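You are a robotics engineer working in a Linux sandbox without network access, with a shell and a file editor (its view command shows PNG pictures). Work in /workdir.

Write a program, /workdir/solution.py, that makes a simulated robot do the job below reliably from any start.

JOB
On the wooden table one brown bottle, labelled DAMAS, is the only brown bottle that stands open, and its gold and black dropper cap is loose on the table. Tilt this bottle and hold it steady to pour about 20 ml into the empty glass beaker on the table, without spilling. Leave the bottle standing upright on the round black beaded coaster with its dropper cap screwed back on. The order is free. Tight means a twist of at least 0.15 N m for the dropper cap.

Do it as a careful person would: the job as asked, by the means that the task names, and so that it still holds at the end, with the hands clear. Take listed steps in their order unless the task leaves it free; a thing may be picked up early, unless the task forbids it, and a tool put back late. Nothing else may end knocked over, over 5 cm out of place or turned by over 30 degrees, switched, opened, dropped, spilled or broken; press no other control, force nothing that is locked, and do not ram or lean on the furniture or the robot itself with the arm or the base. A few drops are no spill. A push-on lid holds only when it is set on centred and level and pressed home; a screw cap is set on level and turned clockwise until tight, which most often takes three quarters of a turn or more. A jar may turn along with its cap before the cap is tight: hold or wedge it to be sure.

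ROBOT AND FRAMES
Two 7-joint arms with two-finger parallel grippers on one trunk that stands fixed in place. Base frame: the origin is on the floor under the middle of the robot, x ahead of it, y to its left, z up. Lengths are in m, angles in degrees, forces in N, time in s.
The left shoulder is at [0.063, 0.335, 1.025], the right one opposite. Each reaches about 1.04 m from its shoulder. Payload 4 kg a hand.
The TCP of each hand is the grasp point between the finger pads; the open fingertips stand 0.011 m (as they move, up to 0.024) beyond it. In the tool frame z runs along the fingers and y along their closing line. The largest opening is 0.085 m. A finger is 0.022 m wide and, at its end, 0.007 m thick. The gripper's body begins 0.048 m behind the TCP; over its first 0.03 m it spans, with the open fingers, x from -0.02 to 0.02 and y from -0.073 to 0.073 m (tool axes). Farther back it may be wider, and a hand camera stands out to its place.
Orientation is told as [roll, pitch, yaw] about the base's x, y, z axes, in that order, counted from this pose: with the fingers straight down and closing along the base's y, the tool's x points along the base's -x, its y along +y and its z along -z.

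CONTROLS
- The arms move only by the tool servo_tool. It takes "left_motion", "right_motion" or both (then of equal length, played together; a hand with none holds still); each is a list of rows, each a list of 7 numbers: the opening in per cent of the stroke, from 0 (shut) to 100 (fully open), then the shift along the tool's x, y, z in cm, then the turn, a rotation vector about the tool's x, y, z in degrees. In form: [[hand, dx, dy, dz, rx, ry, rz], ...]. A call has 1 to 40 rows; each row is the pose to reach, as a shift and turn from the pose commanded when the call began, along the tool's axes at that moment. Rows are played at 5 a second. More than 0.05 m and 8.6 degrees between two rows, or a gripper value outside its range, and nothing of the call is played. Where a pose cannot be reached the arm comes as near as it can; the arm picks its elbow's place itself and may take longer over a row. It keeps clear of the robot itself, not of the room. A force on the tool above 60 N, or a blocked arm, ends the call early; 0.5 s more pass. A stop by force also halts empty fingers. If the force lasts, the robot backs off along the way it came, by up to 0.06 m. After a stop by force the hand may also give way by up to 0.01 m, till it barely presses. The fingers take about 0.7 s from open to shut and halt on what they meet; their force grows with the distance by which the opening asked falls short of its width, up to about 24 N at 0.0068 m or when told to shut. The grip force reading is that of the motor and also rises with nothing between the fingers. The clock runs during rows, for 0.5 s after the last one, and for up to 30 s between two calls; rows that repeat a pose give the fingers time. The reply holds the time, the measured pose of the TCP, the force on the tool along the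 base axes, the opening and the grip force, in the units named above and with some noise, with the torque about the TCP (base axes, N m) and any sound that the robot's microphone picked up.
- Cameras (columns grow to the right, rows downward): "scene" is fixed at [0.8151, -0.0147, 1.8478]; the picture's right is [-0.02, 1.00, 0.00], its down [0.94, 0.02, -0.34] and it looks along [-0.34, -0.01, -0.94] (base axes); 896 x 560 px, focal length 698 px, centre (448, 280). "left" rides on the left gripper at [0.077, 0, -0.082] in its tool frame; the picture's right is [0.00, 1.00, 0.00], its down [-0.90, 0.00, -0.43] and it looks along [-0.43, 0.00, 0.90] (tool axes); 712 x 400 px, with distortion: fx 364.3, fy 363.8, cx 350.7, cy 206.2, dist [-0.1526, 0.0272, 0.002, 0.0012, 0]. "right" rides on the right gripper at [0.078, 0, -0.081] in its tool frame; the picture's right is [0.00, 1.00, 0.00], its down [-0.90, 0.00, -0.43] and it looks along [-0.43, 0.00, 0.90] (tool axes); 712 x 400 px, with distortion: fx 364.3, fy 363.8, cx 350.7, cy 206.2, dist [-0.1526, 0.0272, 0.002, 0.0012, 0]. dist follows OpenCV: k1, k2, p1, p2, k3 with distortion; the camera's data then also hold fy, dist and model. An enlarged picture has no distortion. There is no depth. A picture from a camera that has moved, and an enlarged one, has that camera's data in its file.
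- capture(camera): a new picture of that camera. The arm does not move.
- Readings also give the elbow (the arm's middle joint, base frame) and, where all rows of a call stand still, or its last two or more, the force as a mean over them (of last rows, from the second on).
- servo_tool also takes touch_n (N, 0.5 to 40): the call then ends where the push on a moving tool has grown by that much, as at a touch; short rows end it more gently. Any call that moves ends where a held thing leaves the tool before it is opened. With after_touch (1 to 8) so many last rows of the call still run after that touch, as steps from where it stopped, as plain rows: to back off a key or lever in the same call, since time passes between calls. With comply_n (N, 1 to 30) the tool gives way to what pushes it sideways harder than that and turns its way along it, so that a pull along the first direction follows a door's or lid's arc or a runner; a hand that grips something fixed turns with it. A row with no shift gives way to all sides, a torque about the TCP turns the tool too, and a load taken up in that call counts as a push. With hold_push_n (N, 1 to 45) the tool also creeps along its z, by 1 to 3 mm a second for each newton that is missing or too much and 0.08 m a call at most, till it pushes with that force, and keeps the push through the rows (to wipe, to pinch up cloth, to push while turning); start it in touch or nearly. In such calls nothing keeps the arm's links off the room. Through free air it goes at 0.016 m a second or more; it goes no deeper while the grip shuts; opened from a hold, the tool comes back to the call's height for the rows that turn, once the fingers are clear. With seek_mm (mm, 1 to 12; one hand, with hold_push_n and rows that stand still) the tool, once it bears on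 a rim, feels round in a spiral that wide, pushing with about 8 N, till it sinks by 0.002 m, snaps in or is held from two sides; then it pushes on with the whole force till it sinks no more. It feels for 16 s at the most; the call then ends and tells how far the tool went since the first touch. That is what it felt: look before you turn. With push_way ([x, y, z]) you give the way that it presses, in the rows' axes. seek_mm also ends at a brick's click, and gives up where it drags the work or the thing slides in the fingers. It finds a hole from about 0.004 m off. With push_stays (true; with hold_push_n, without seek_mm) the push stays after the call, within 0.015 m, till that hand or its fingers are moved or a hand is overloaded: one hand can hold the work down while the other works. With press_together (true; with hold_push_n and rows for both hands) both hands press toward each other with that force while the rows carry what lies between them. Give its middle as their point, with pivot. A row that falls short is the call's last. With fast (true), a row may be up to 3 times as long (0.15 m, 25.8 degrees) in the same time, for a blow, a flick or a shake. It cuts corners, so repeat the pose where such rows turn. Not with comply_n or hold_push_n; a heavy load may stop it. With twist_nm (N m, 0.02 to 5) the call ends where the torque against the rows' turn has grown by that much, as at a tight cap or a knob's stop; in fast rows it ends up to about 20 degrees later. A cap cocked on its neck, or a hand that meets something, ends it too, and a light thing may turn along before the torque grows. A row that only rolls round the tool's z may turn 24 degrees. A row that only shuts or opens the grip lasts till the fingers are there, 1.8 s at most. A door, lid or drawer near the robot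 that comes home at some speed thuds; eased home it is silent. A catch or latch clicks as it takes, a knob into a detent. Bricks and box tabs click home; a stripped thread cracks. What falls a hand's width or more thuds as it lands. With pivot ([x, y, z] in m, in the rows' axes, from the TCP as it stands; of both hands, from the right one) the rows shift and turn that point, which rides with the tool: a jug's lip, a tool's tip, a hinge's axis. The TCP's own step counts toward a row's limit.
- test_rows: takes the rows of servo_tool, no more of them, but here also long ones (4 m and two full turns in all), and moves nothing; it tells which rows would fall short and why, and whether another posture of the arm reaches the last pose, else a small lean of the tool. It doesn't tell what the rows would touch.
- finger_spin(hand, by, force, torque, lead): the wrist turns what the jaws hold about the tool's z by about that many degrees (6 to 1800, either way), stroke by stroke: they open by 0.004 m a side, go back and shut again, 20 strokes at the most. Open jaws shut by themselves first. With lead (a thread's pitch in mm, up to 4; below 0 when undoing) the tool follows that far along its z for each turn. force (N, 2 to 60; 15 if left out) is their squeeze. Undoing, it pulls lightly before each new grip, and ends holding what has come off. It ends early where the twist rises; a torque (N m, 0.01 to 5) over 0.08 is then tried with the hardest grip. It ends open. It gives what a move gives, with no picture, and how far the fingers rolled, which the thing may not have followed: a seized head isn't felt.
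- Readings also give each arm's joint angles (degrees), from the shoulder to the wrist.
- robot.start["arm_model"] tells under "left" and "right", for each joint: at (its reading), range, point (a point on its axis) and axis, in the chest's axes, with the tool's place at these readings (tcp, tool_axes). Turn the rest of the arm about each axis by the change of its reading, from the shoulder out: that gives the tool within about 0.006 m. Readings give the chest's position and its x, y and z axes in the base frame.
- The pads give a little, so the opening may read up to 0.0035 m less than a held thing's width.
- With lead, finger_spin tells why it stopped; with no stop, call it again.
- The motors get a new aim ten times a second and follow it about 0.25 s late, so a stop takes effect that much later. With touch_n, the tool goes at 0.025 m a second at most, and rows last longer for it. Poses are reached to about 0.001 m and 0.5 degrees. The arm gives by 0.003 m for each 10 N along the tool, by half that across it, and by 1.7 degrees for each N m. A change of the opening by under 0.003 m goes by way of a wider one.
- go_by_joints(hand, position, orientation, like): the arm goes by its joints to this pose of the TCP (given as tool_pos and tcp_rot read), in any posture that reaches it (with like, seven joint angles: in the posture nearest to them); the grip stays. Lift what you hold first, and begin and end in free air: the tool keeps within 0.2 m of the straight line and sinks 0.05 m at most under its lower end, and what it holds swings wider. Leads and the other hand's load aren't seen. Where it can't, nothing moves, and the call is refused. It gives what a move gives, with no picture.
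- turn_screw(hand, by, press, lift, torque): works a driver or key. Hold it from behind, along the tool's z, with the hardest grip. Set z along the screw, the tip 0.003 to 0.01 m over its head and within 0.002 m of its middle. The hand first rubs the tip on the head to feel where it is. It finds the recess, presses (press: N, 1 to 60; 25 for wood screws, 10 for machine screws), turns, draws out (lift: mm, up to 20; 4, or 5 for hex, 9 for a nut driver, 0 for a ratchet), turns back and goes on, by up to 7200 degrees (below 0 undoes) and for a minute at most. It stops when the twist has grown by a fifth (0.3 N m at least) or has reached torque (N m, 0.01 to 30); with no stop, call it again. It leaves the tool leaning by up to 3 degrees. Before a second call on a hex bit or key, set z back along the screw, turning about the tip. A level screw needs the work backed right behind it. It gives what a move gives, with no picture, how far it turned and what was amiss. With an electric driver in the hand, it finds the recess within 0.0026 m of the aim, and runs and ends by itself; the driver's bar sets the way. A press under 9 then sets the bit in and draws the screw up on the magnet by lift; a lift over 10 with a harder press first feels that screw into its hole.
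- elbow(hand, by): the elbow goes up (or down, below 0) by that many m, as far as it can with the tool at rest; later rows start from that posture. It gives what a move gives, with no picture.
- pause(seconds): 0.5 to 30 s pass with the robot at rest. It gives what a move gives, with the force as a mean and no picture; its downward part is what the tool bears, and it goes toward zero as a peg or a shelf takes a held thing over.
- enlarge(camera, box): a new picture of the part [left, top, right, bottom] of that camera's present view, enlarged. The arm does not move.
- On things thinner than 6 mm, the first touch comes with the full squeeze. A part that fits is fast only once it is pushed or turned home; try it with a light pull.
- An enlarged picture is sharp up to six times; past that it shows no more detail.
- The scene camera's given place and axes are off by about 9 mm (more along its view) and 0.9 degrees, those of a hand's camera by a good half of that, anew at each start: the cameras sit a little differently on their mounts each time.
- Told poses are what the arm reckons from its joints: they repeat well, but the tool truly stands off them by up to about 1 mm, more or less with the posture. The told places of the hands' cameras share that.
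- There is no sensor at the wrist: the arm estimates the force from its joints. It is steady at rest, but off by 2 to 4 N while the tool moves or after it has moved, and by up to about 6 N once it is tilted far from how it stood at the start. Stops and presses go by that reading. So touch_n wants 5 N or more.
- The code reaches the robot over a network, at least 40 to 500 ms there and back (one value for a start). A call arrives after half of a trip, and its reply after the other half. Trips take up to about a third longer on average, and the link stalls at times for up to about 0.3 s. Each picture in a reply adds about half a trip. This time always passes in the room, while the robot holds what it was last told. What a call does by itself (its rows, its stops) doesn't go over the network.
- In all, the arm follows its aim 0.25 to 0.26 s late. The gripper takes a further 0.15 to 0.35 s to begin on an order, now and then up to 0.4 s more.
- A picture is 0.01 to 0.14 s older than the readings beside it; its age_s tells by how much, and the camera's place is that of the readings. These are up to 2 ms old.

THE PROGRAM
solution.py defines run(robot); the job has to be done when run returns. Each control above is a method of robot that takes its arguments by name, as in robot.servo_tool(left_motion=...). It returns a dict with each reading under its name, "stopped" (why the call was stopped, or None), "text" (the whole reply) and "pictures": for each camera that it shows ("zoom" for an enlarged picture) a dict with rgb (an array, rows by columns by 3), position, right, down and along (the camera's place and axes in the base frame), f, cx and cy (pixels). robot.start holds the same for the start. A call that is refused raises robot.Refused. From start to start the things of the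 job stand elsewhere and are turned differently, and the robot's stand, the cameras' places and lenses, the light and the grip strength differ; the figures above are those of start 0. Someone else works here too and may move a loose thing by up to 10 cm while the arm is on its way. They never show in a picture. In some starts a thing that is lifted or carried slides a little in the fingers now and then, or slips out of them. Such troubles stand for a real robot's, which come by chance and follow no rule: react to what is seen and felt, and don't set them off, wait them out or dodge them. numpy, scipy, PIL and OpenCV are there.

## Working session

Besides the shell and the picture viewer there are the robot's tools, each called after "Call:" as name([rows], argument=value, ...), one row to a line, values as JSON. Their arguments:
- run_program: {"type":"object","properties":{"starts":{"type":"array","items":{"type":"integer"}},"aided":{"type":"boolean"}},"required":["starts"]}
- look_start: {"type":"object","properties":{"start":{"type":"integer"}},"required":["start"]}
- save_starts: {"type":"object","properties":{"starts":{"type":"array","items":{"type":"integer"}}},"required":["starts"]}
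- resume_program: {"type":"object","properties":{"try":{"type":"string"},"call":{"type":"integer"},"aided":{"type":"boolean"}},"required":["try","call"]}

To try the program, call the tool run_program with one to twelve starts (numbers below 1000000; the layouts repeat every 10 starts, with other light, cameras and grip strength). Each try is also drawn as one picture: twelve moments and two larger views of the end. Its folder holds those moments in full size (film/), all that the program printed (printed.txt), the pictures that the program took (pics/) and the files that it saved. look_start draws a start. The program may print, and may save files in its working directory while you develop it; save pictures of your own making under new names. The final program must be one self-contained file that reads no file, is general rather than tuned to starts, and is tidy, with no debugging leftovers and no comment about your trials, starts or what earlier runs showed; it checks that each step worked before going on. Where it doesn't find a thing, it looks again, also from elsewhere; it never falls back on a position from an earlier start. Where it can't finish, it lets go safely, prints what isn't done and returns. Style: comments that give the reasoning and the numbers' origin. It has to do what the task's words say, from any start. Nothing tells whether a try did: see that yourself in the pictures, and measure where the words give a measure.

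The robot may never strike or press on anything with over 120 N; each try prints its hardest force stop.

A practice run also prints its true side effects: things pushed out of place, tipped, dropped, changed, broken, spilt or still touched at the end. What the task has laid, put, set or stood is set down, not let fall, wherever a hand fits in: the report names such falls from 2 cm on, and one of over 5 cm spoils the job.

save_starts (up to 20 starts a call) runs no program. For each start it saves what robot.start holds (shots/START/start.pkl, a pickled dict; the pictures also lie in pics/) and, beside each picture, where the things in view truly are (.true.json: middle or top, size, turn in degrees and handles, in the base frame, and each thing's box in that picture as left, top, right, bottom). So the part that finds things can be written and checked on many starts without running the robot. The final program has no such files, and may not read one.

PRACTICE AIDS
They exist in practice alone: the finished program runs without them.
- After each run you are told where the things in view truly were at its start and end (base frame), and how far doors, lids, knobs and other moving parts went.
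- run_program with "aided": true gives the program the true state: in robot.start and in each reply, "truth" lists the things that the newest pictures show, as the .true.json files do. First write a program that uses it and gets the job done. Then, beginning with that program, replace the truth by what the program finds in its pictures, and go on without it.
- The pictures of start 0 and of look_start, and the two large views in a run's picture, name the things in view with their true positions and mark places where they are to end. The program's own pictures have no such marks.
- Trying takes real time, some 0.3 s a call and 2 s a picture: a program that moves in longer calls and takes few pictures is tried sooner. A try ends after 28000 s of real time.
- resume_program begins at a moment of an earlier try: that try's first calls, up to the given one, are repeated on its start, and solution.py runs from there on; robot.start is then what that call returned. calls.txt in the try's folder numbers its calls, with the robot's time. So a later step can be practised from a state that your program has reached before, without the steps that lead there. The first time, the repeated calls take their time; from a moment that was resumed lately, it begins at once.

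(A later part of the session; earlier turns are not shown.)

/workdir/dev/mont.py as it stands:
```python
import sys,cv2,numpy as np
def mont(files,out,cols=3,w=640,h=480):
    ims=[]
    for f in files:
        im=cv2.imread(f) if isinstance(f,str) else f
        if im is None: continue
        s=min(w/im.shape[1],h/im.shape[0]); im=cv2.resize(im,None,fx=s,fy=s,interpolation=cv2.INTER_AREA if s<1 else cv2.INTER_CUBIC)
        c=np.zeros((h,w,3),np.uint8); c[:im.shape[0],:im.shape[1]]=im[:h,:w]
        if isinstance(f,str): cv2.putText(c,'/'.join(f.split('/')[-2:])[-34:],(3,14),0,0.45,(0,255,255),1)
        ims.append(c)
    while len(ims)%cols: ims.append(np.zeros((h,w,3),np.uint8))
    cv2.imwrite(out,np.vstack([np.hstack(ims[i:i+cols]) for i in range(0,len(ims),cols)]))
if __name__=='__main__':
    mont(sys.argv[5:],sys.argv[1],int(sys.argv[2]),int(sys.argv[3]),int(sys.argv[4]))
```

```bash
cd /workdir; cat dev/src/30_view.py dev/src/40_overhead.py; cat dev/vis.py
```

```text
# ---------------------------------------------------------------- pictures

class View:
    """A picture with its camera; fix carries the told camera to where it really is."""

    def __init__(self, picture, fix=Pose()):
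        self.rgb = picture["rgb"].astype(np.float32)
        self.size = np.array(self.rgb.shape[1::-1])
        axes = np.column_stack([picture[name] for name in ("right", "down", "along")])
        self.camera = Pose(picture["position"], axes) @ fix
        self.focal = np.array([picture["f"], picture.get("fy") or picture["f"]])
        self.centre = np.array([picture["cx"], picture["cy"]])
        self.dist = picture.get("dist")

    def rays(self, points):
        """Points as directions (x / z, y / z) in the camera's axes."""
        local = (np.asarray(points) - self.camera.at) @ self.camera.axes
        return local[..., :2] / np.maximum(local[..., 2:], 0.01)

    def pixels(self, points):
        ray = self.rays(points)
        if self.dist is not None:
            k1, k2, p1, p2, k3 = self.dist
            # The lens formula folds back far outside the picture, hence the clip.
            x, y = np.moveaxis(np.clip(ray, -1.6, 1.6), -1, 0)
            rr = x * x + y * y
            gain = 1 + rr * (k1 + rr * (k2 + rr * k3))
            ray = np.stack([x * gain + 2 * p1 * x * y + p2 * (rr + 2 * x * x),
                            y * gain + 2 * p2 * x * y + p1 * (rr + 2 * y * y)], -1)
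        return self.centre + self.focal * ray

    def scale(self, point):
        """Pixels per metre at a point."""
        return self.focal[0] / max((point - self.camera.at) @ self.camera.axes[:, 2], 0.01)

    def shows(self, pixels, margin=3):
        return np.all((pixels > margin) & (pixels < self.size - margin), axis=-1)

    def sample(self, pixels, blur=0.0):
        """Colours at a two-dimensional array of pixel places."""
        image = cv2.GaussianBlur(self.rgb, (0, 0), blur) if blur else self.rgb
        return cv2.remap(image, (pixels - 0.5).astype(np.float32), None, cv2.INTER_LINEAR,
                         borderMode=cv2.BORDER_REPLICATE)


class Outline:
    """Points along the edge of each convex part of a shape, as one view sees it at a pose."""

    def __init__(self, view, shape, pose, spacing=3.0):
        points, normals, tints, parts = [], [], [], []
        for number, (cloud, tint) in enumerate(shape):
            hull = cv2.convexHull(view.rays(pose.carry(cloud)).astype(np.float32),
                                  returnPoints=False)[:, 0]
            loop = cloud[np.append(hull, hull[0])]
            way = np.linalg.norm(np.diff(view.rays(pose.carry(loop)), axis=0), axis=1)
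            way = np.append(0, np.cumsum(way)) * view.focal[0]
            stops = np.linspace(0, way[-1], int(np.clip(way[-1] / spacing, 24, 120)) * 4 + 1)
            dense = np.column_stack([np.interp(stops, way, column) for column in loop.T])
            seen = view.pixels(pose.carry(dense))
            along = seen[3::4] - seen[1::4]
            along /= np.linalg.norm(along, axis=1, keepdims=True) + 1e-9
            points.append(dense[2::4])
            normals.append(np.column_stack([along[:, 1], -along[:, 0]]))
            tints.append(np.tile(tint, (len(along), 1)))
            parts.append(np.full(len(along), number))
        self.points, self.normals = np.vstack(points), np.vstack(normals)
        self.tints, self.parts = np.vstack(tints), np.concatenate(parts)

    def steps(self, outside, inside):
        """Contrast across the edge, relative to the brightness there, in each part's own sense."""
        change = (outside - inside) / ((outside + inside).mean(-1, keepdims=True) + 30)
        signed = (change * self.tints[:, None]).sum(-1)
        either = np.abs(change).mean(-1)
        return np.where(self.tints.any(axis=1)[:, None], signed, either)


def grid(reach, pitch, *axes):
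    """All shifts up to reach along these axes, pitch apart."""
    ticks = np.arange(-round(reach / pitch), round(reach / pitch) + 1) * pitch
    return np.stack(np.meshgrid(*[ticks] * len(axes)), -1).reshape(-1, len(axes)) @ np.array(axes)


def search(view, shape, pose, shifts, gap):
    """The shift of pose at which the outline has the most contrast; gap (pixels) is the leeway."""
    edge = Outline(view, shape, pose, spacing=6.0)
    pixels = view.pixels(pose.carry(edge.points)[:, None] + shifts)
    across = gap * edge.normals[:, None]
    steps = edge.steps(view.sample(pixels + across, gap / 2), view.sample(pixels - across, gap / 2))
    # The tanh keeps a few harsh edges from outvoting a whole faint outline.
    score = (np.tanh(steps / 0.2) * view.shows(pixels)).mean(axis=0)
    return pose + shifts[score.argmax()], score.max()


def refine(view, shape, pose, shifts=(), turns=(), reaches=(6, 4, 2.5, 2), faint=0.08):
    """Draws the outline onto the nearest edges by shifting and turning the pose along given axes.

    Returns the pose and, for each part, the share of its outline in view that lies on an edge.
    A step of less than faint hardly counts as an edge.
    """
    def moved(amounts):
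        spin = np.array(amounts[len(shifts):]) @ np.reshape(turns, (-1, 3))
        return Pose(pose.at + np.array(amounts[:len(shifts)]) @ np.reshape(shifts, (-1, 3)),
                    Rotation.from_rotvec(spin).as_matrix() @ pose.axes)

    for reach in reaches:
        edge = Outline(view, shape, pose)
        pixels = view.pixels(pose.carry(edge.points))
        ticks = np.arange(-reach - 1.5, reach + 1.6, 0.5)
        line = view.sample(pixels[:, None] + ticks[:, None] * edge.normals[:, None], 0.7)
        change = line[:, 4:] - line[:, :-4]
        level = line.mean(axis=1, keepdims=True)
        steps = edge.steps(level + change / 2, level - change / 2)
        row, peak = np.arange(len(steps)), steps[:, 1:-1].argmax(axis=1) + 1
        before, top, after = steps[row, peak - 1], steps[row, peak], steps[row, peak + 1]
        summit = (top >= before) & (top >= after) & view.shows(pixels)
        offset = ticks[2:-2][peak] + summit * 0.25 * (after - before) / np.maximum(
            2 * top - before - after, 1e-6)
        weight = summit * np.clip(top / faint, 0, 1) ** 2
        slopes = np.column_stack([
            ((view.pixels(moved(nudge).carry(edge.points)) - pixels) * edge.normals).sum(1) / 1e-4
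            for nudge in 1e-4 * np.eye(len(shifts) + len(turns))])
        # One pixel's worth of damping per 10 mm or 0.1 rad holds what the picture can't tell.
        damping = np.diag([1e4] * len(shifts) + [1e2] * len(turns))
        miss = offset
        for width in reach * np.array([2, 1, 0.5, 0.35, 0.25, 0.25]):
            trust = weight / (1 + (miss / width) ** 2) ** 2
            amounts = np.linalg.solve(slopes.T * trust @ slopes + damping, slopes.T * trust @ offset)
            miss = offset - slopes @ amounts
        pose = moved(amounts)
    hits, shown = weight * (np.abs(miss) < 1), view.shows(pixels)
    return pose, np.bincount(edge.parts, hits) / np.maximum(np.bincount(edge.parts, shown), 12)


class Overhead:
    """The scene picture redrawn as a plan of all that the arms can reach, 1 mm to a pixel."""

    CORNER = np.array([0.40, -0.60])
    SIZE = (600, 1200)

    def __init__(self, view, table):
        self.view, self.table = view, table
        plan, seen = self.plan(0.0)
        # The wood is warmer in colour than the floor under any light; the chairs are warmer still.
        warmth = cv2.GaussianBlur(plan[..., 0] - plan[..., 2], (0, 0), 3)
        lit = seen & (plan.mean(-1) > np.median(plan.mean(-1)[seen]) - 0.5)
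        floor, wood = np.percentile(warmth[lit], [10, 75])
        for _ in range(5):
            warm = warmth > (floor + wood) / 2
            floor, wood = np.median(warmth[lit & ~warm]), np.median(warmth[lit & warm])
        bare = (lit & (np.abs(warmth - wood) < 0.55 * (wood - floor))).astype(np.uint8)
        bare = cv2.morphologyEx(bare, cv2.MORPH_OPEN, np.ones((9, 9), np.uint8))
        _, patches, stats, _ = cv2.connectedComponentsWithStats(bare)
        self.bare = (patches == 1 + stats[1:, cv2.CC_STAT_AREA].argmax()).astype(np.uint8)
        self.top = cv2.fillConvexPoly(np.zeros_like(bare), cv2.convexHull(cv2.findNonZero(self.bare)), 1)
        self.wood = np.median(plan[self.bare > 0], axis=0)

    def place(self, row, column, height=0.0):
        return np.stack(np.broadcast_arrays(self.CORNER[0] + row / 1000, self.CORNER[1] + column / 1000,
                                            self.table + height), -1)

    def plan(self, height):
        """Log colours on the level plane this far above the table, and where it is in view."""
        pixels = self.view.pixels(self.place(*np.indices(self.SIZE), height))
        return np.log(self.view.sample(pixels) + 8), self.view.shows(pixels)

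    @staticmethod
    def around(image, inner, outer):
        """Mean over a ring (radii in mm) about each pixel."""
        reach = int(outer) + 1
        radius = np.hypot(*np.mgrid[-reach:reach + 1, -reach:reach + 1])
        ring = ((radius >= inner) & (radius <= outer)).astype(np.float32)
        return cv2.filter2D(image, -1, ring / ring.sum())

    def find(self, name, hands=()):
        """The pose of a thing on the table and how well it matches (about 1 at best).

        hands are points on the robot: its black grippers must not pass for a dark thing.
        """
        height = {"bottle": SHOULDER_HEIGHT, "beaker": BEAKER_HEIGHT,
                  "coaster": COASTER_FLOOR, "cap": COLLAR_RADIUS}[name]
        plan, seen = self.plan(height)
        tone = (plan - self.wood).astype(np.float32)
        grey = tone.mean(-1)
        dark = np.clip(-grey / 0.4 - 0.75, 0, 1)
        if name == "coaster":
            score = self.around(dark, 0, 55) - self.around(dark, 67, 77)
        elif name == "bottle":
            score = self.around(dark, 0, 21) - self.around(dark, 28, 36)
        elif name == "cap":
            gold = np.clip((tone[..., 1] - tone[..., 2]) / 0.2 - 0.3, 0, 1)
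            score = self.around(gold, 0, 11) - self.around(gold, 20, 28)
        else:
            # From above the glass shows only by its rim, a dark line 2 mm wide.
            line = cv2.morphologyEx(cv2.GaussianBlur(grey, (0, 0), 0.7), cv2.MORPH_BLACKHAT,
                                    np.ones((7, 7), np.uint8))
            line = np.clip(line / 0.25, 0, 1)
            score = (self.around(line, 24.5, 26.5) - self.around(line, 29, 33) / 2
                     - self.around(line, 18, 22) / 2 - self.around(dark, 0, 20))
        allowed = seen & (self.top > 0)
        if len(hands):
            eye = self.view.camera.at
            cast = eye + (hands - eye) * ((self.table + height - eye[2]) / (hands[:, 2:] - eye[2]))
            cover = np.zeros(self.SIZE, np.uint8)
            for row, column in np.round((cast[:, :2] - self.CORNER) * 1000).astype(int):
                cv2.circle(cover, (int(column), int(row)), 12, 1, -1)
            allowed &= cover == 0
        row, column = np.unravel_index(np.where(allowed, score, -1).argmax(), self.SIZE)
        pose, match = Pose(self.place(row, column)), score[row, column]
        if name == "cap":
            # The bulb is a dark stub 20 mm from the collar's middle with bare wood around it.
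            def darkness(heading, out, across):
                spot = [row, column, 0] + turn(Z, heading) @ [out, across, 0]
                return cv2.getRectSubPix(dark, (5, 5), (spot[1], spot[0])).mean()

            stubs = {heading: darkness(heading, 17, 0) + darkness(heading, 23, 0)
                     - darkness(heading, 22, 11) / 2 - darkness(heading, 22, -11) / 2
                     - darkness(heading, 36, 0) for heading in range(0, 360, 3)}
            best = max(stubs.values())
            bulb = sum(bearing(heading) for heading in stubs if stubs[heading] > best - 0.2)
            pose = Pose(pose.at + COLLAR_RADIUS * Z, turn(Z, heading_of(bulb)) @ turn(Y, 90))
            match = min(match, best / 2)
        return pose, float(match) if allowed[row, column] else 0.0

    def open_places(self, margin):
        """Places on the table, 10 mm apart, with nothing but bare wood within margin."""
        room = cv2.distanceTransform(np.pad(self.bare, 1), cv2.DIST_L2, 5)[1:-1, 1:-1]
        rows, columns = np.nonzero(room[::10, ::10] > 1000 * margin)
        return self.place(10 * rows, 10 * columns)


import os,pickle,json,sys,glob,time
sys.path.insert(0,'/workdir/dev')
from mont import mont
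for _f in sorted(glob.glob('/workdir/dev/src/[0-8]*.py')): exec(compile(open(_f).read(),_f,'exec'))
np.set_printoptions(precision=4,suppress=True,linewidth=190)
def load(n):
    if os.path.exists(n+'.pkl'): p=pickle.load(open(n+'.pkl','rb'))
    else: p={k:(np.array(v) if isinstance(v,list) else v) for k,v in json.load(open(n+'.json')).items()}
    p['rgb']=cv2.cvtColor(cv2.imread(n+'.png'),cv2.COLOR_BGR2RGB); return p
def told(rep,h): return Pose(rep[h+'_tool_pos'],Rotation.from_euler('xyz',rep[h+'_tcp_rot'],degrees=True).as_matrix()@np.diag([-1.,1,-1]))
def draw(view,items,k=2,box=None,gamma=0.7):
    im=cv2.resize((255*(view.rgb/255)**gamma).astype(np.uint8)[...,::-1].copy(),None,fx=k,fy=k,interpolation=cv2.INTER_CUBIC)
    allu=[]
    for shape,pose,col in items:
        e=Outline(view,shape,pose); u=view.pixels(pose.carry(e.points)); allu.append(u)
        for a in u*k-.5:
            if np.abs(a).max()<1e4: cv2.circle(im,(int(a[0]*8),int(a[1]*8)),6,col,-1,cv2.LINE_AA,3)
    if box is not None:
        u=np.vstack(allu); lo=np.clip(u.min(0)-box,0,view.size-2); hi=np.clip(u.max(0)+box,lo+2,view.size)
        im=im[int(lo[1]*k):int(hi[1]*k),int(lo[0]*k):int(hi[0]*k)]
    return im
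def calib(pic,T,S=None):
    S=S or PADS; v=View(pic); c=v.camera.axes.T
    p,sc=search(v,S,T,grid(0.012,0.0015,c[0],c[1],2*c[2]),3)
    q,sup=refine(v,S,p,c,c,reaches=(6,5,4,3,2,2))
    return v.camera.inverse()@T@q.inverse()@v.camera,sup
def six(d): return np.r_[d.at*1000,Rotation.from_matrix(d.axes).as_rotvec(degrees=True)]
NAMES={'bottle':'dropper bottle','beaker':'glass beaker','coaster':'beaded black coaster','cap':'dropper cap'}
def true_pose(name,t):
    c=np.array(t['centre'],float)
    if name=='cap': 
        a=bearing(t['yaw']+90); return Pose(c-0.0368*a,turn(Z,t['yaw']+270)@turn(Y,90))
    return Pose([c[0],c[1],t['foot_top_z'][0]])
def layout(i):
    T={}
    for j in (i%10,i%10+10):
        d=json.load(open(f'/workdir/shots/{j}/pics/000_scene.true.json')); d=d['things'] if isinstance(d,dict) else d
        T.update({t['name']:t for t in d})
    return {n:true_pose(n,T[m]) for n,m in NAMES.items()}
```

```bash
cd /workdir; cat dev/base.py dev/kin.py; cat solution.py | tail -80
```

```text
import cv2, pickle
def save(name,pic):
    cv2.imwrite(name+'.png',cv2.cvtColor(pic['rgb'],cv2.COLOR_RGB2BGR))
    pickle.dump({k:v for k,v in pic.items() if k!='rgb'},open(name+'.pkl','wb'))
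class Bot:
    def __init__(s,robot):
        s.r=robot; s.last=robot.start; s.grip={h:100*min(1,robot.start[h+'_width']/0.085) for h in('left','right')}
        s.truth={}
        s.note(robot.start)
        s.arm={h:Arm(robot.start if 'arm_model' in robot.start else MODEL,h) for h in('left','right')}
    def note(s,rep):
        s.last={**s.last,**rep}
        t=rep.get('truth')
        if t:
            for x in (t['things'] if isinstance(t,dict) else t): s.truth[x['name']]=x
        return rep
    def pose(s,h): return np.array(s.last[h+'_tool_pos']),rot_from_rpy(s.last[h+'_tcp_rot'])
    def jump(s,h,p,R,seed):
        q,ok=s.arm[h].ik(np.array(p),R,seed)
        print('jump',h,ok,q.round())
        q0=np.array(s.last[h+'_joint angles']); p0,_=s.pose(h); A=s.arm[h]; p=np.array(p)
        n=int(np.ceil(np.abs(q-q0)[:6].max()/60))
        for k in range(1,n+1):
            ql=q0+(q-q0)*k/n; pk=p0+(p-p0)*k/n; Rk=R if k==n else A.fk(ql)[1]
            qk,ok=A.ik(pk,Rk,ql)
            rep=s.note(s.r.go_by_joints(hand=h,position=[float(x) for x in pk],orientation=[float(x) for x in rpy_from_rot(Rk)],like=[float(x) for x in qk]))
            print('  hop',ok,qk.round(),rep[h+'_joint angles'],rep['time_s'],rep['stopped'])
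        return rep
    def rows(s,h,poses,grip=None):
        p0,R0=s.pose(h)
        g=s.grip[h] if grip is None else grip
        return [[float(g),*map(float,100*R0.T@(p-p0)),*map(float,Rot.from_matrix(R0.T@R).as_rotvec(degrees=True))] for p,R in poses]
    def move(s,h,p,R=None,step=0.03,deg=6,grip=None,hold=0,**kw):
        p0,R0=s.pose(h); p=np.array(p,float); R=R0 if R is None else R
        rv=Rot.from_matrix(R@R0.T).as_rotvec()
        n=int(max(1,np.ceil(np.linalg.norm(p-p0)/step),np.ceil(np.degrees(np.linalg.norm(rv))/deg)))
        poses=[(p0+(p-p0)*k/n,Rot.from_rotvec(rv*k/n).as_matrix()@R0) for k in range(1,n+1)]+[(p,R)]*hold
        if grip is not None: s.grip[h]=grip
        for i in range(0,len(poses),40):
            rep=s.note(s.r.servo_tool(**{h+'_motion':s.rows(h,poses[i:i+40])},**kw))
            if rep['stopped']: print('stopped',rep['stopped']); break
        return rep
    def setgrip(s,h,g):
        s.grip[h]=g
        return s.note(s.r.servo_tool(**{h+'_motion':[[g,0,0,0,0,0,0]]*2}))
    def cap(s,c,name=None):
        p=s.note(s.r.capture(camera=c))['pictures'][c]
        if name: save(name,p)
        return p
    def zoom(s,c,box,name=None):
        p=s.note(s.r.enlarge(camera=c,box=[int(x) for x in box]))['pictures']['zoom']
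        if name: save(name,p)
        return p
def project(pic,P):
    d=np.atleast_2d(P)-pic['position']
    x=d@pic['right']/(d@pic['along']); y=d@pic['down']/(d@pic['along'])
    if pic.get('dist') is not None:
        k1,k2,p1,p2,k3=pic['dist']; r2=x*x+y*y; g=1+k1*r2+k2*r2**2+k3*r2**3
        x,y=x*g+2*p1*x*y+p2*(r2+2*x*x),y*g+p1*(r2+2*y*y)+2*p2*x*y
    return np.stack([pic['cx']+pic['f']*x,pic['cy']+pic.get('fy',pic['f'])*y],-1).reshape(np.shape(P)[:-1]+(2,))
def zoom_at(b,c,pic,P,half,name):
    u=project(pic,np.array(P)); r=half*pic['f']/((np.array(P)-pic['position'])@pic['along'])
    H,W=pic['rgb'].shape[:2]
    box=[max(0,u[0]-r),max(0,u[1]-r),min(W,u[0]+r),min(H,u[1]+r)]
    try: return b.zoom(c,box,name)
    except Exception as e: print('zoom',name,box,e)
import numpy as np
from scipy.spatial.transform import Rotation as Rot
DOWN=np.diag([-1.,1.,-1.])
def rot_from_rpy(rpy): return Rot.from_euler('xyz',rpy,degrees=True).as_matrix()@DOWN
def rpy_from_rot(R):
    import warnings
    with warnings.catch_warnings():
        warnings.simplefilter('ignore')
        return Rot.from_matrix(R@DOWN).as_euler('xyz',degrees=True)
def turn(axis,deg):
    a=np.asarray(axis,float); a=a/np.linalg.norm(a); t=np.radians(deg)
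    K=np.array([[0,-a[2],a[1]],[a[2],0,-a[0]],[-a[1],a[0],0]])
    return np.eye(3)+np.sin(t)*K+(1-np.cos(t))*K@K
class Arm:
    def __init__(s,start,hand):
        m=start['arm_model'][hand]; C=np.array(start['chest axes']).T; c=np.array(start['chest position'])
        s.axis=np.array(m['axis'])@C.T; s.axis/=np.linalg.norm(s.axis,axis=1)[:,None]
        s.point=np.array(m['point'])@C.T+c; s.q0=np.array(m['at']); s.range=np.array(m['range'])
        s.p0=C@np.array(m['tcp'])+c; s.R0=Rot.from_matrix(C@np.array(m['tool_axes']).T).as_matrix()
    def fk(s,q):
        R=np.eye(3); t=np.zeros(3); ax=[]; pt=[]
        for i in range(7):
            ax.append(R@s.axis[i]); pt.append(R@s.point[i]+t)
            Ri=turn(s.axis[i],q[i]-s.q0[i]); t=t+R@(s.point[i]-Ri@s.point[i]); R=R@Ri
        return R@s.p0+t,R@s.R0,np.array(ax),np.array(pt)
    def ik(s,p,R,q,n=60,margin=4):
        q=np.array(q,float); lo=s.range[:,0]+margin; hi=s.range[:,1]-margin
        for k in range(n):
            pp,RR,ax,pt=s.fk(q)
            e=np.r_[p-pp,0.3*Rot.from_matrix(R@RR.T).as_rotvec()]
            if np.linalg.norm(e)<3e-4: return q,True
            J=np.vstack([np.cross(ax,pp-pt).T,0.3*ax.T])
            free=np.ones(7)
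            for _ in range(2):
                Jf=J*free
                d=np.degrees(Jf.T@np.linalg.solve(Jf@Jf.T+2e-4*np.eye(6),e))
                hit=((q<=lo)&(d<0))|((q>=hi)&(d>0))
                if not hit.any(): break
                free[hit]=0
            d*=min(1,15/np.abs(d).max())
            q=np.clip(q+d,lo,hi)
        return q,False
def level(yaw,pitch=0):
    "tool pointing along heading yaw, pitched down, camera on top"
    z=np.array([np.cos(np.radians(pitch)),0,-np.sin(np.radians(pitch))]); y=np.array([0,-1.,0]); x=np.cross(y,z)
    return turn([0,0,1],yaw)@np.column_stack([x,y,z])
    cv2.imwrite(name+'.png',cv2.cvtColor(pic['rgb'],cv2.COLOR_RGB2BGR))
    pickle.dump({k:v for k,v in pic.items() if k!='rgb'},open(name+'.pkl','wb'))
class Bot:
    def __init__(s,robot):
        s.r=robot; s.last=robot.start; s.grip={h:100*min(1,robot.start[h+'_width']/0.085) for h in('left','right')}
        s.truth={}
        s.note(robot.start)
        s.arm={h:Arm(robot.start if 'arm_model' in robot.start else MODEL,h) for h in('left','right')}
    def note(s,rep):
        s.last={**s.last,**rep}
        t=rep.get('truth')
        if t:
            for x in (t['things'] if isinstance(t,dict) else t): s.truth[x['name']]=x
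        return rep
    def pose(s,h): return np.array(s.last[h+'_tool_pos']),rot_from_rpy(s.last[h+'_tcp_rot'])
    def jump(s,h,p,R,seed):
        q,ok=s.arm[h].ik(np.array(p),R,seed)
        print('jump',h,ok,q.round())
        q0=np.array(s.last[h+'_joint angles']); p0,_=s.pose(h); A=s.arm[h]; p=np.array(p)
        n=int(np.ceil(np.abs(q-q0)[:6].max()/60))
        for k in range(1,n+1):
            ql=q0+(q-q0)*k/n; pk=p0+(p-p0)*k/n; Rk=R if k==n else A.fk(ql)[1]
            qk,ok=A.ik(pk,Rk,ql)
            rep=s.note(s.r.go_by_joints(hand=h,position=[float(x) for x in pk],orientation=[float(x) for x in rpy_from_rot(Rk)],like=[float(x) for x in qk]))
            print('  hop',ok,qk.round(),rep[h+'_joint angles'],rep['time_s'],rep['stopped'])
        return rep
    def rows(s,h,poses,grip=None):
        p0,R0=s.pose(h)
        g=s.grip[h] if grip is None else grip
        return [[float(g),*map(float,100*R0.T@(p-p0)),*map(float,Rot.from_matrix(R0.T@R).as_rotvec(degrees=True))] for p,R in poses]
    def move(s,h,p,R=None,step=0.03,deg=6,grip=None,hold=0,**kw):
        p0,R0=s.pose(h); p=np.array(p,float); R=R0 if R is None else R
        rv=Rot.from_matrix(R@R0.T).as_rotvec()
        n=int(max(1,np.ceil(np.linalg.norm(p-p0)/step),np.ceil(np.degrees(np.linalg.norm(rv))/deg)))
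        poses=[(p0+(p-p0)*k/n,Rot.from_rotvec(rv*k/n).as_matrix()@R0) for k in range(1,n+1)]+[(p,R)]*hold
        if grip is not None: s.grip[h]=grip
        for i in range(0,len(poses),40):
            rep=s.note(s.r.servo_tool(**{h+'_motion':s.rows(h,poses[i:i+40])},**kw))
            if rep['stopped']: print('stopped',rep['stopped']); break
        return rep
    def setgrip(s,h,g):
        s.grip[h]=g
        return s.note(s.r.servo_tool(**{h+'_motion':[[g,0,0,0,0,0,0]]*2}))
    def cap(s,c,name=None):
        p=s.note(s.r.capture(camera=c))['pictures'][c]
        if name: save(name,p)
        return p
    def zoom(s,c,box,name=None):
        p=s.note(s.r.enlarge(camera=c,box=[int(x) for x in box]))['pictures']['zoom']
        if name: save(name,p)
        return p
def project(pic,P):
    d=np.atleast_2d(P)-pic['position']
    x=d@pic['right']/(d@pic['along']); y=d@pic['down']/(d@pic['along'])
    if pic.get('dist') is not None:
        k1,k2,p1,p2,k3=pic['dist']; r2=x*x+y*y; g=1+k1*r2+k2*r2**2+k3*r2**3
        x,y=x*g+2*p1*x*y+p2*(r2+2*x*x),y*g+p1*(r2+2*y*y)+2*p2*x*y
    return np.stack([pic['cx']+pic['f']*x,pic['cy']+pic.get('fy',pic['f'])*y],-1).reshape(np.shape(P)[:-1]+(2,))
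def zoom_at(b,c,pic,P,half,name):
    u=project(pic,np.array(P)); r=half*pic['f']/((np.array(P)-pic['position'])@pic['along'])
    H,W=pic['rgb'].shape[:2]
    box=[max(0,u[0]-r),max(0,u[1]-r),min(W,u[0]+r),min(H,u[1]+r)]
    try: return b.zoom(c,box,name)
    except Exception as e: print('zoom',name,box,e)
def run(robot):
    b=Bot(robot); b.grip['right']=0
    def tq(n):
        v=[robot.pause(seconds=0.5) for _ in range(4)]
        t=np.array([[r['left_ft_torque'][2],r['right_ft_torque'][2]] for r in v]); r=v[-1]
        print(n,t.mean(0).round(3),t.std(0).round(3),r['left_tcp_rot'],[(x['yaw'],x['centre'][2]) for x in r['truth'] if x['name'] in('dropper bottle','dropper cap')])
    tq('open'); b.setgrip('left',0); tq('shut')
    for k in range(8):
        r=robot.servo_tool(left_motion=[[0,0,0,0,0,0,1.5]]); tq('cw%d'%k)
        if 'sound' in r['text']: print(r['text'])
    b.setgrip('left',50); tq('open'); b.setgrip('left',0); tq('shut')
    for k in range(12):
        r=robot.servo_tool(left_motion=[[0,0,0,0,0,0,-2 if k<8 else -6]]); tq('ccw%d'%k)
    rep=robot.finger_spin(hand='left',by=200,force=24,torque=0.3,lead=2.5); print(rep['text'][-120:],[k for k in rep]); tq('spun')
    rep=robot.finger_spin(hand='left',by=200,force=24,torque=0.3,lead=2.5); print(rep['text'][-120:]); tq('spun')
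    rep=robot.finger_spin(hand='left',by=200,force=24,torque=0.5,lead=2.5); print(rep['text'][-120:]); tq('spun')
```

```bash
cd /workdir; mkdir -p /tmp/w; python3 dev/mont.py /tmp/w/a.png 3 640 400 shots/0/pics/000_scene.png shots/3/pics/000_scene.png shots/10/pics/000_scene.png shots/12/pics/000_scene.png shots/16/pics/000_scene.png shots/19/pics/000_scene.png; cat dev/e5.py | head -90; cat runs/008_start0/calls.txt | head -60
```

```text
def run(robot):
    b=Bot(robot); b.grip['right']=0; b.grip['left']=70
    Z=0.94
    def show(*n): print(round(b.last['time_s'],1),[(t['name'],t['centre'],t['yaw'],t['tilt']) for t in b.last['truth'] if t['name'] in('dropper bottle','dropper cap')],*n)
    S=np.array([0.641,0.299,Z])
    p=b.cap('right','c0'); b.zoom('right',[200,0,520,180],'c0z')
    R=turn([0,0,1],-35)@DOWN
    P=S+[-0.11,0.08,0.22]
    q,ok=b.arm['left'].ik(P,R,[-10,30,0,60,0,90,150]); print(q,ok)
    try:
        rep=b.note(robot.go_by_joints(hand='left',position=list(map(float,P)),orientation=list(map(float,rpy_from_rot(R))),like=list(map(float,q))))
        print(rep['text'])
    except robot.Refused as e:
        print('refused',e); b.jump('left',P,R,q)
    b.move('left',S+[0,0,0.18]); print(b.last['left_joint angles'],b.last['left_tool_pos']); b.cap('left','top0')
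    b.move('left',S+[0,0,0.138],step=0.008,grip=55); b.cap('left','top1'); b.cap('right','c1')
    rep=b.setgrip('left',0); b.cap('right','c2'); show(rep['left_width'],rep['left_wrist_force'],rep['left_ft_torque'])
    rep=b.note(robot.finger_spin(hand='left',by=900,force=24,torque=0.25,lead=2.5)); print(rep['text'])
    b.cap('right','c3'); b.cap('left','top2'); show()
    print(b.last['truth'])
1 0.1 s capture
2 2.6 s go_by_joints
3 5.5 s go_by_joints
4 9.7 s go_by_joints
5 15.2 s go_by_joints
6 19.6 s go_by_joints
7 25.6 s go_by_joints
8 27.1 s servo_tool
9 27.2 s capture
10 27.9 s servo_tool
11 29.5 s servo_tool
12 31.4 s servo_tool
13 32.8 s servo_tool
14 35.4 s servo_tool
15 36.5 s servo_tool
16 38.5 s servo_tool
17 39.8 s servo_tool
18 41.8 s servo_tool
19 43.3 s servo_tool
20 43.4 s capture
21 46.8 s go_by_joints
22 52.4 s go_by_joints
23 57.2 s go_by_joints
24 57.2 s capture
25 57.3 s capture
26 58.5 s servo_tool
27 58.6 s capture
28 58.7 s enlarge
29 60.3 s servo_tool
30 62.2 s servo_tool
31 62.2 s capture
32 64.0 s servo_tool
33 64.1 s capture
34 66.5 s servo_tool
35 69.4 s servo_tool
36 70.9 s servo_tool
37 73.0 s servo_tool
38 74.4 s servo_tool
39 77.5 s servo_tool
40 78.5 s servo_tool
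41 80.3 s servo_tool
42 80.3 s capture
43 83.1 s servo_tool
44 83.1 s capture
45 83.2 s enlarge
46 85.2 s servo_tool
47 86.2 s servo_tool
48 86.2 s capture
49 88.2 s servo_tool
50 90.4 s servo_tool
51 90.5 s capture
52 92.8 s servo_tool
53 92.9 s capture
54 94.3 s servo_tool
55 94.3 s capture
56 96.3 s servo_tool
57 96.4 s capture
58 98.5 s servo_tool
59 98.6 s capture
60 99.6 s servo_tool
```

View /tmp/w/a.png

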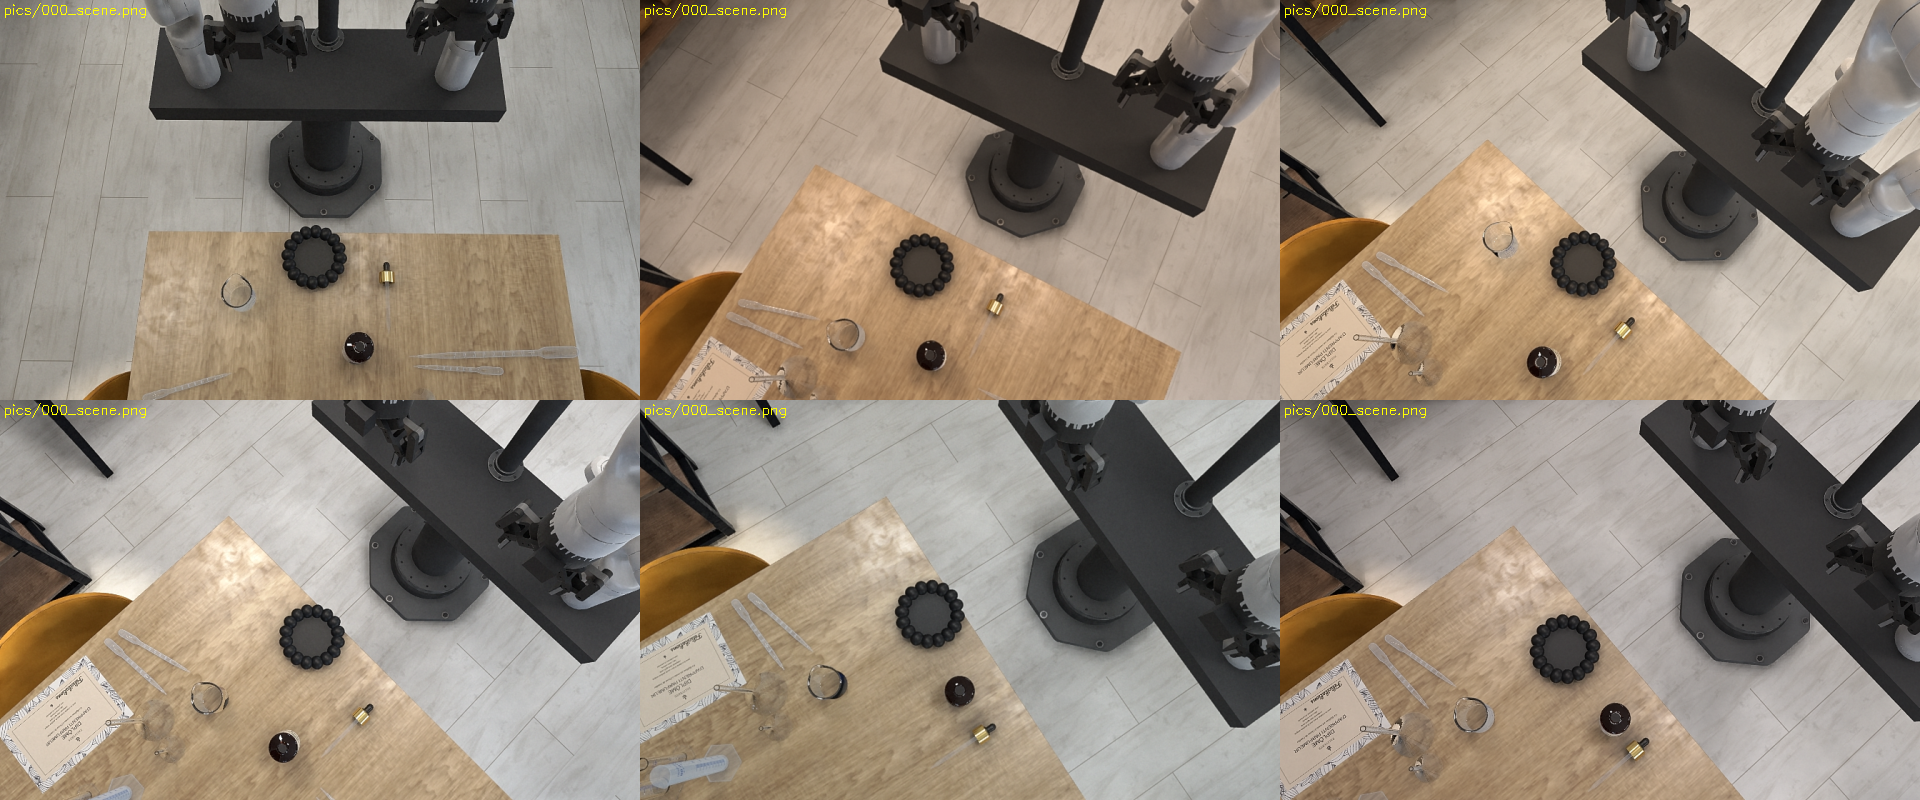

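```bash
cd /workdir; ls runs/005_start0 runs/005_start0/pics | head -120; cat dev/e2.py dev/e3.py | head -120; cut -c1-260 runs/005_start0/printed.txt | head -60
```

```text
runs/005_start0:
calls.txt
end1.pkl
end1.png
end2.pkl
end2.png
end3.pkl
end3.png
film
film.png
g0.pkl
g0.png
g0_pose.pkl
g1.pkl
g1.png
g1_pose.pkl
g2.pkl
g2.png
g2_pose.pkl
g3.pkl
g3.png
g3_pose.pkl
hi.pkl
hi.png
hil.pkl
hil.png
l50.pkl
l50.png
l80.pkl
l80.png
l82.pkl
l82.png
l84.pkl
l84.png
l86.pkl
l86.png
l88.pkl
l88.png
l90.pkl
l90.png
p80_0.pkl
p80_0.png
p82_0.pkl
p82_0.png
p84_0.pkl
p84_0.png
p84_1.pkl
p84_1.png
p84_2.pkl
p84_2.png
p84_3.pkl
p84_3.png
p86_0.pkl
p86_0.png
p86_1.pkl
p86_1.png
p86_2.pkl
p86_2.png
p86_3.pkl
p86_3.png
p88_0.pkl
p88_0.png
p88_1.pkl
p88_1.png
p88_2.pkl
p88_2.png
p88_3.pkl
p88_3.png
p90_0.pkl
p90_0.png
p90_1.pkl
p90_1.png
p90_2.pkl
p90_2.png
p90_3.pkl
p90_3.png
p90_4.pkl
p90_4.png
p90_5.pkl
p90_5.png
p90_6.pkl
p90_6.png
p90_7.pkl
p90_7.png
pics
printed.txt
q.pkl
q.png
q2.pkl
q2.png
r50.pkl
r50.png
s50.pkl
s50.png
solution.py
w80.pkl
w80.png
w82.pkl
w82.png
w84.pkl
w84.png
w86.pkl
w86.png
w88.pkl
w88.png
w90.pkl
w90.png

runs/005_start0/pics:
000_left.json
000_left.png
000_right.json
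000_right.png
000_scene.json
000_scene.png
001_scene.json
001_scene.png
007_right.json
007_right.png
008_zoom.json
def run(robot):
    b=Bot(robot)
    T=b.truth
    Z=0.94
    def fresh():
        b.cap('scene')
        return np.array(T['dropper bottle']['centre']),np.array(T['glass beaker']['centre'])
    B,K=fresh()
    seed=[30,50,0,120,0,-60,0]
    psi=-25; R=level(psi,10); hg=0.07
    G=np.array([B[0],B[1],Z+hg])
    b.jump('left',G-R[:,2]*0.12+[0,0,0.1],R,seed)
    R2=level(60,20)@turn([0,0,1],180)
    cam=np.array([0.078,0,-0.081])
    W=np.r_[K[:2],Z+0.045]-level(60,0)[:,2]*0.2-R2@cam
    b.jump('right',W+[0,0,0.12],R2,[-20,30,0,120,70,-70,140])
    for nm,RR,g in (('g0',level(-30,0),100),('g1',level(-30,0)@turn([0,0,1],90),100),('g2',level(-30,0)@turn([0,0,1],90),55),('g3',level(-30,0)@turn([0,0,1],90),30)):
        b.move('left',[0.75,-0.02,1.16],RR,grip=g,hold=4)
        p=b.cap('right'); pp,RR=b.pose('left')
        zoom_at(b,'right',p,pp-RR[:,2]*0.1,0.15,nm); pickle.dump((pp,RR),open(nm+'_pose.pkl','wb'))
    B,K=fresh();G=np.array([B[0],B[1],Z+hg])
    b.move('left',G-R[:,2]*0.08+[0,0,0.1],R,grip=100)
    b.move('left',G-R[:,2]*0.06)
    b.move('left',G,step=0.015)
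    rep=b.setgrip('left',0)
    b.move('left',G+[0,0,0.09],step=0.015)
    f=np.array([np.cos(np.radians(psi)),np.sin(np.radians(psi)),0]); u=np.cross(f,[0,0,1])
    def pose(th):
        Q=turn(f,th)
        lip=np.r_[K[:2],Z+0.073]-0.008*u+[0,0,0.025+0.127*max(0,np.cos(np.radians(th))-0.15)]
        return lip-Q@(np.array([0,0,0.127-hg])+0.0095*u),Q@R
    b.move('left',*pose(0),step=0.015)
    B,K=fresh(); print(K)
    W=np.r_[K[:2],Z+0.045]-level(60,0)[:,2]*0.2-R2@cam
    b.move('right',W)
    for th in (20,40,60,76): b.move('left',*pose(th),deg=4)
    p=b.cap('right','r50'); b.cap('left','l50'); b.cap('scene','s50'); print(T['glass beaker'])
    def look(n):
        u=project(p,np.r_[K[:2],Z+0.018]); r=0.045*p['f']/0.2
        b.zoom('right',[u[0]-r,u[1]-r*400/712,u[0]+r,u[1]+r*400/712],n)
        print(n,b.last['time_s'])
    for th in (80,82,84,86,88,90):
        b.move('left',*pose(th),deg=1)
        for k in range(4 if th>82 else 1):
            rep=b.note(robot.pause(seconds=1))
            look('p%02d_%d'%(th,k))
        b.cap('right','w%d'%th)
        b.cap('left','l%d'%th)
    for k in range(4):
        rep=b.note(robot.pause(seconds=2))
        look('p90_%d'%(4+k))
    for th in (76,): b.move('left',*pose(th),deg=4)
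    b.note(robot.pause(seconds=2)); look('q')
    for th in (60,40,20,0): b.move('left',*pose(th),deg=4)
    b.move('left',G+[0,0,0.09]); b.move('left',G,step=0.01); b.setgrip('left',100); b.move('left',G-R[:,2]*0.06+[0,0,0.03])
    look('q2')
    b.move('right',W+[0,0,0.05]); p=b.cap('right','hi');zoom_at(b,'right',p,K-[0,0,0.02],0.03,'end1')
    p=b.cap('left','hil');zoom_at(b,'left',p,K-[0,0,0.02],0.03,'end2')
    p=b.cap('scene');zoom_at(b,'scene',p,K-[0,0,0.02],0.05,'end3')
    print(b.last['truth'][:2])
def run(robot):
    b=Bot(robot)
    T=b.truth
    Z=0.94
    def fresh(n):
        b.cap('scene')
        print(n,T[n]); return np.array(T[n]['centre'])
    def show(*n): print(round(b.last['time_s'],1),[(t['name'],t['centre'],t['yaw'],t['tilt']) for t in b.last['truth'] if t['name'] in('dropper bottle','dropper cap')],*n)
    B=fresh('dropper bottle')
    seed=[30,50,0,120,0,-60,0]
    R=level(-10,15); hg=0.078
    G=np.array([B[0],B[1],Z+hg])
    b.jump('left',G-R[:,2]*0.12+[0,0,0.1],R,seed)
    S=np.array([0.64,0.3,Z]); R2=level(55,8); H=S+[0,0,0.065]
    b.jump('right',[0.5,-0.15,1.15],R2,seed)
    b.move('left',G-R[:,2]*0.06)
    B=fresh('dropper bottle');G=np.array([B[0],B[1],Z+hg])
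    b.move('left',G-R[:,2]*0.06)
    b.move('left',G,step=0.015); b.setgrip('left',0)
    b.move('left',G+[0,0,0.05],step=0.015)
    b.move('left',S+[0,0,hg+0.05]); b.move('left',S+[0,0,hg+0.005],step=0.015)
    rep=b.move('left',S+[0,0,hg-0.006],step=0.002,touch_n=6); print(rep['text'])
    b.setgrip('left',100); b.move('left',S+[0,0,hg]-R[:,2]*0.07);b.move('left',S+[-0.08,0,0.22])
    C=fresh('dropper cap'); col=C+[-0.0375,0,0]
    b.jump('left',[col[0]-0.03,col[1],Z+0.14],DOWN,[20,40,0,60,0,80,150])
    b.cap('left','cap_above')
    C=fresh('dropper cap'); col=C+[-0.0375,0,0]
    b.move('left',[col[0],col[1],Z+0.07],grip=60); p=b.cap('left','cap_near'); zoom_at(b,'left',p,C,0.08,'cap_nearz')
    b.move('left',[col[0],col[1],Z+0.027],step=0.01)
    rep=b.setgrip('left',0); print(rep['left_width']); b.cap('left','cap_held0'); show()
    b.move('left',[col[0]-0.05,col[1],Z+0.2]); b.cap('left','cap_held1'); show()
    R3=level(-35,0)
    def tcp(hc): return S+[0,0,hc]-R3[:,2]*0.0125
    b.jump('left',tcp(0.26),R3,[0,40,0,120,0,-60,0]); b.cap('left','cap_held2'); show()
    b.move('right',H-R2[:,2]*0.2+[0,0,0.2]); p=b.cap('right','pres'); zoom_at(b,'right',p,S+[0,0,0.22],0.1,'presz'); show()
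    b.move('right',H-R2[:,2]*0.08,R2); B=fresh('dropper bottle')
    b.move('right',H,step=0.015); b.setgrip('right',0); b.cap('right','h0'); show()
    for i,hc in enumerate((0.235,0.22,0.19,0.15,0.143)):
        rep=b.move('left',tcp(hc),step=0.005,touch_n=6); b.cap('right','h%d'%(i+1)); show(rep['left_tool_pos'],rep['left_wrist_force'])
    b.cap('left','ins')
    rep=b.move('left',tcp(0.11),step=0.002,touch_n=6); b.cap('right','h6'); show(rep['text'])
    b.setgrip('left',70); b.cap('right','h7'); show()
    p,_=b.pose('left'); b.move('left',p-R3[:,2]*0.07); b.cap('left','after'); show()
    b.move('left',p-R3[:,2]*0.1+[0,0,0.12])
jump left True [ 17.  19.   1. 120.  13. -40.  -8.]
jump right True [-20.  25.   2.  93. 104. -74. 115.]
[ 0.679 -0.158  0.977]
{'name': 'glass beaker', 'centre': [0.679, -0.158, 0.977], 'size': [0.054, 0.054, 0.073], 'yaw': -172.0, 'tilt': 0, 'foot_top_z': [0.94, 1.013]}
p80_0 55.6
p82_0 58.6
p84_0 61.4
p84_1 63.1
p84_2 64.8
p84_3 66.6
p86_0 69.6
p86_1 71.3
p86_2 72.9
p86_3 74.6
p88_0 77.4
p88_1 79.0
p88_2 80.7
p88_3 82.3
p90_0 85.3
p90_1 87.0
p90_2 88.6
p90_3 90.3
p90_4 93.1
p90_5 95.7
p90_6 98.4
p90_7 101.0
q 105.0
q2 118.7
[{'name': 'dropper bottle', 'centre': [0.771, 0.051, 1.003], 'size': [0.048, 0.048, 0.127], 'yaw': -91.0, 'tilt': 0, 'foot_top_z': [0.94, 1.067]}, {'name': 'glass beaker', 'centre': [0.679, -0.158, 0.977], 'size': [0.054, 0.054, 0.073], 'yaw': -172.0, 'tilt': 
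```

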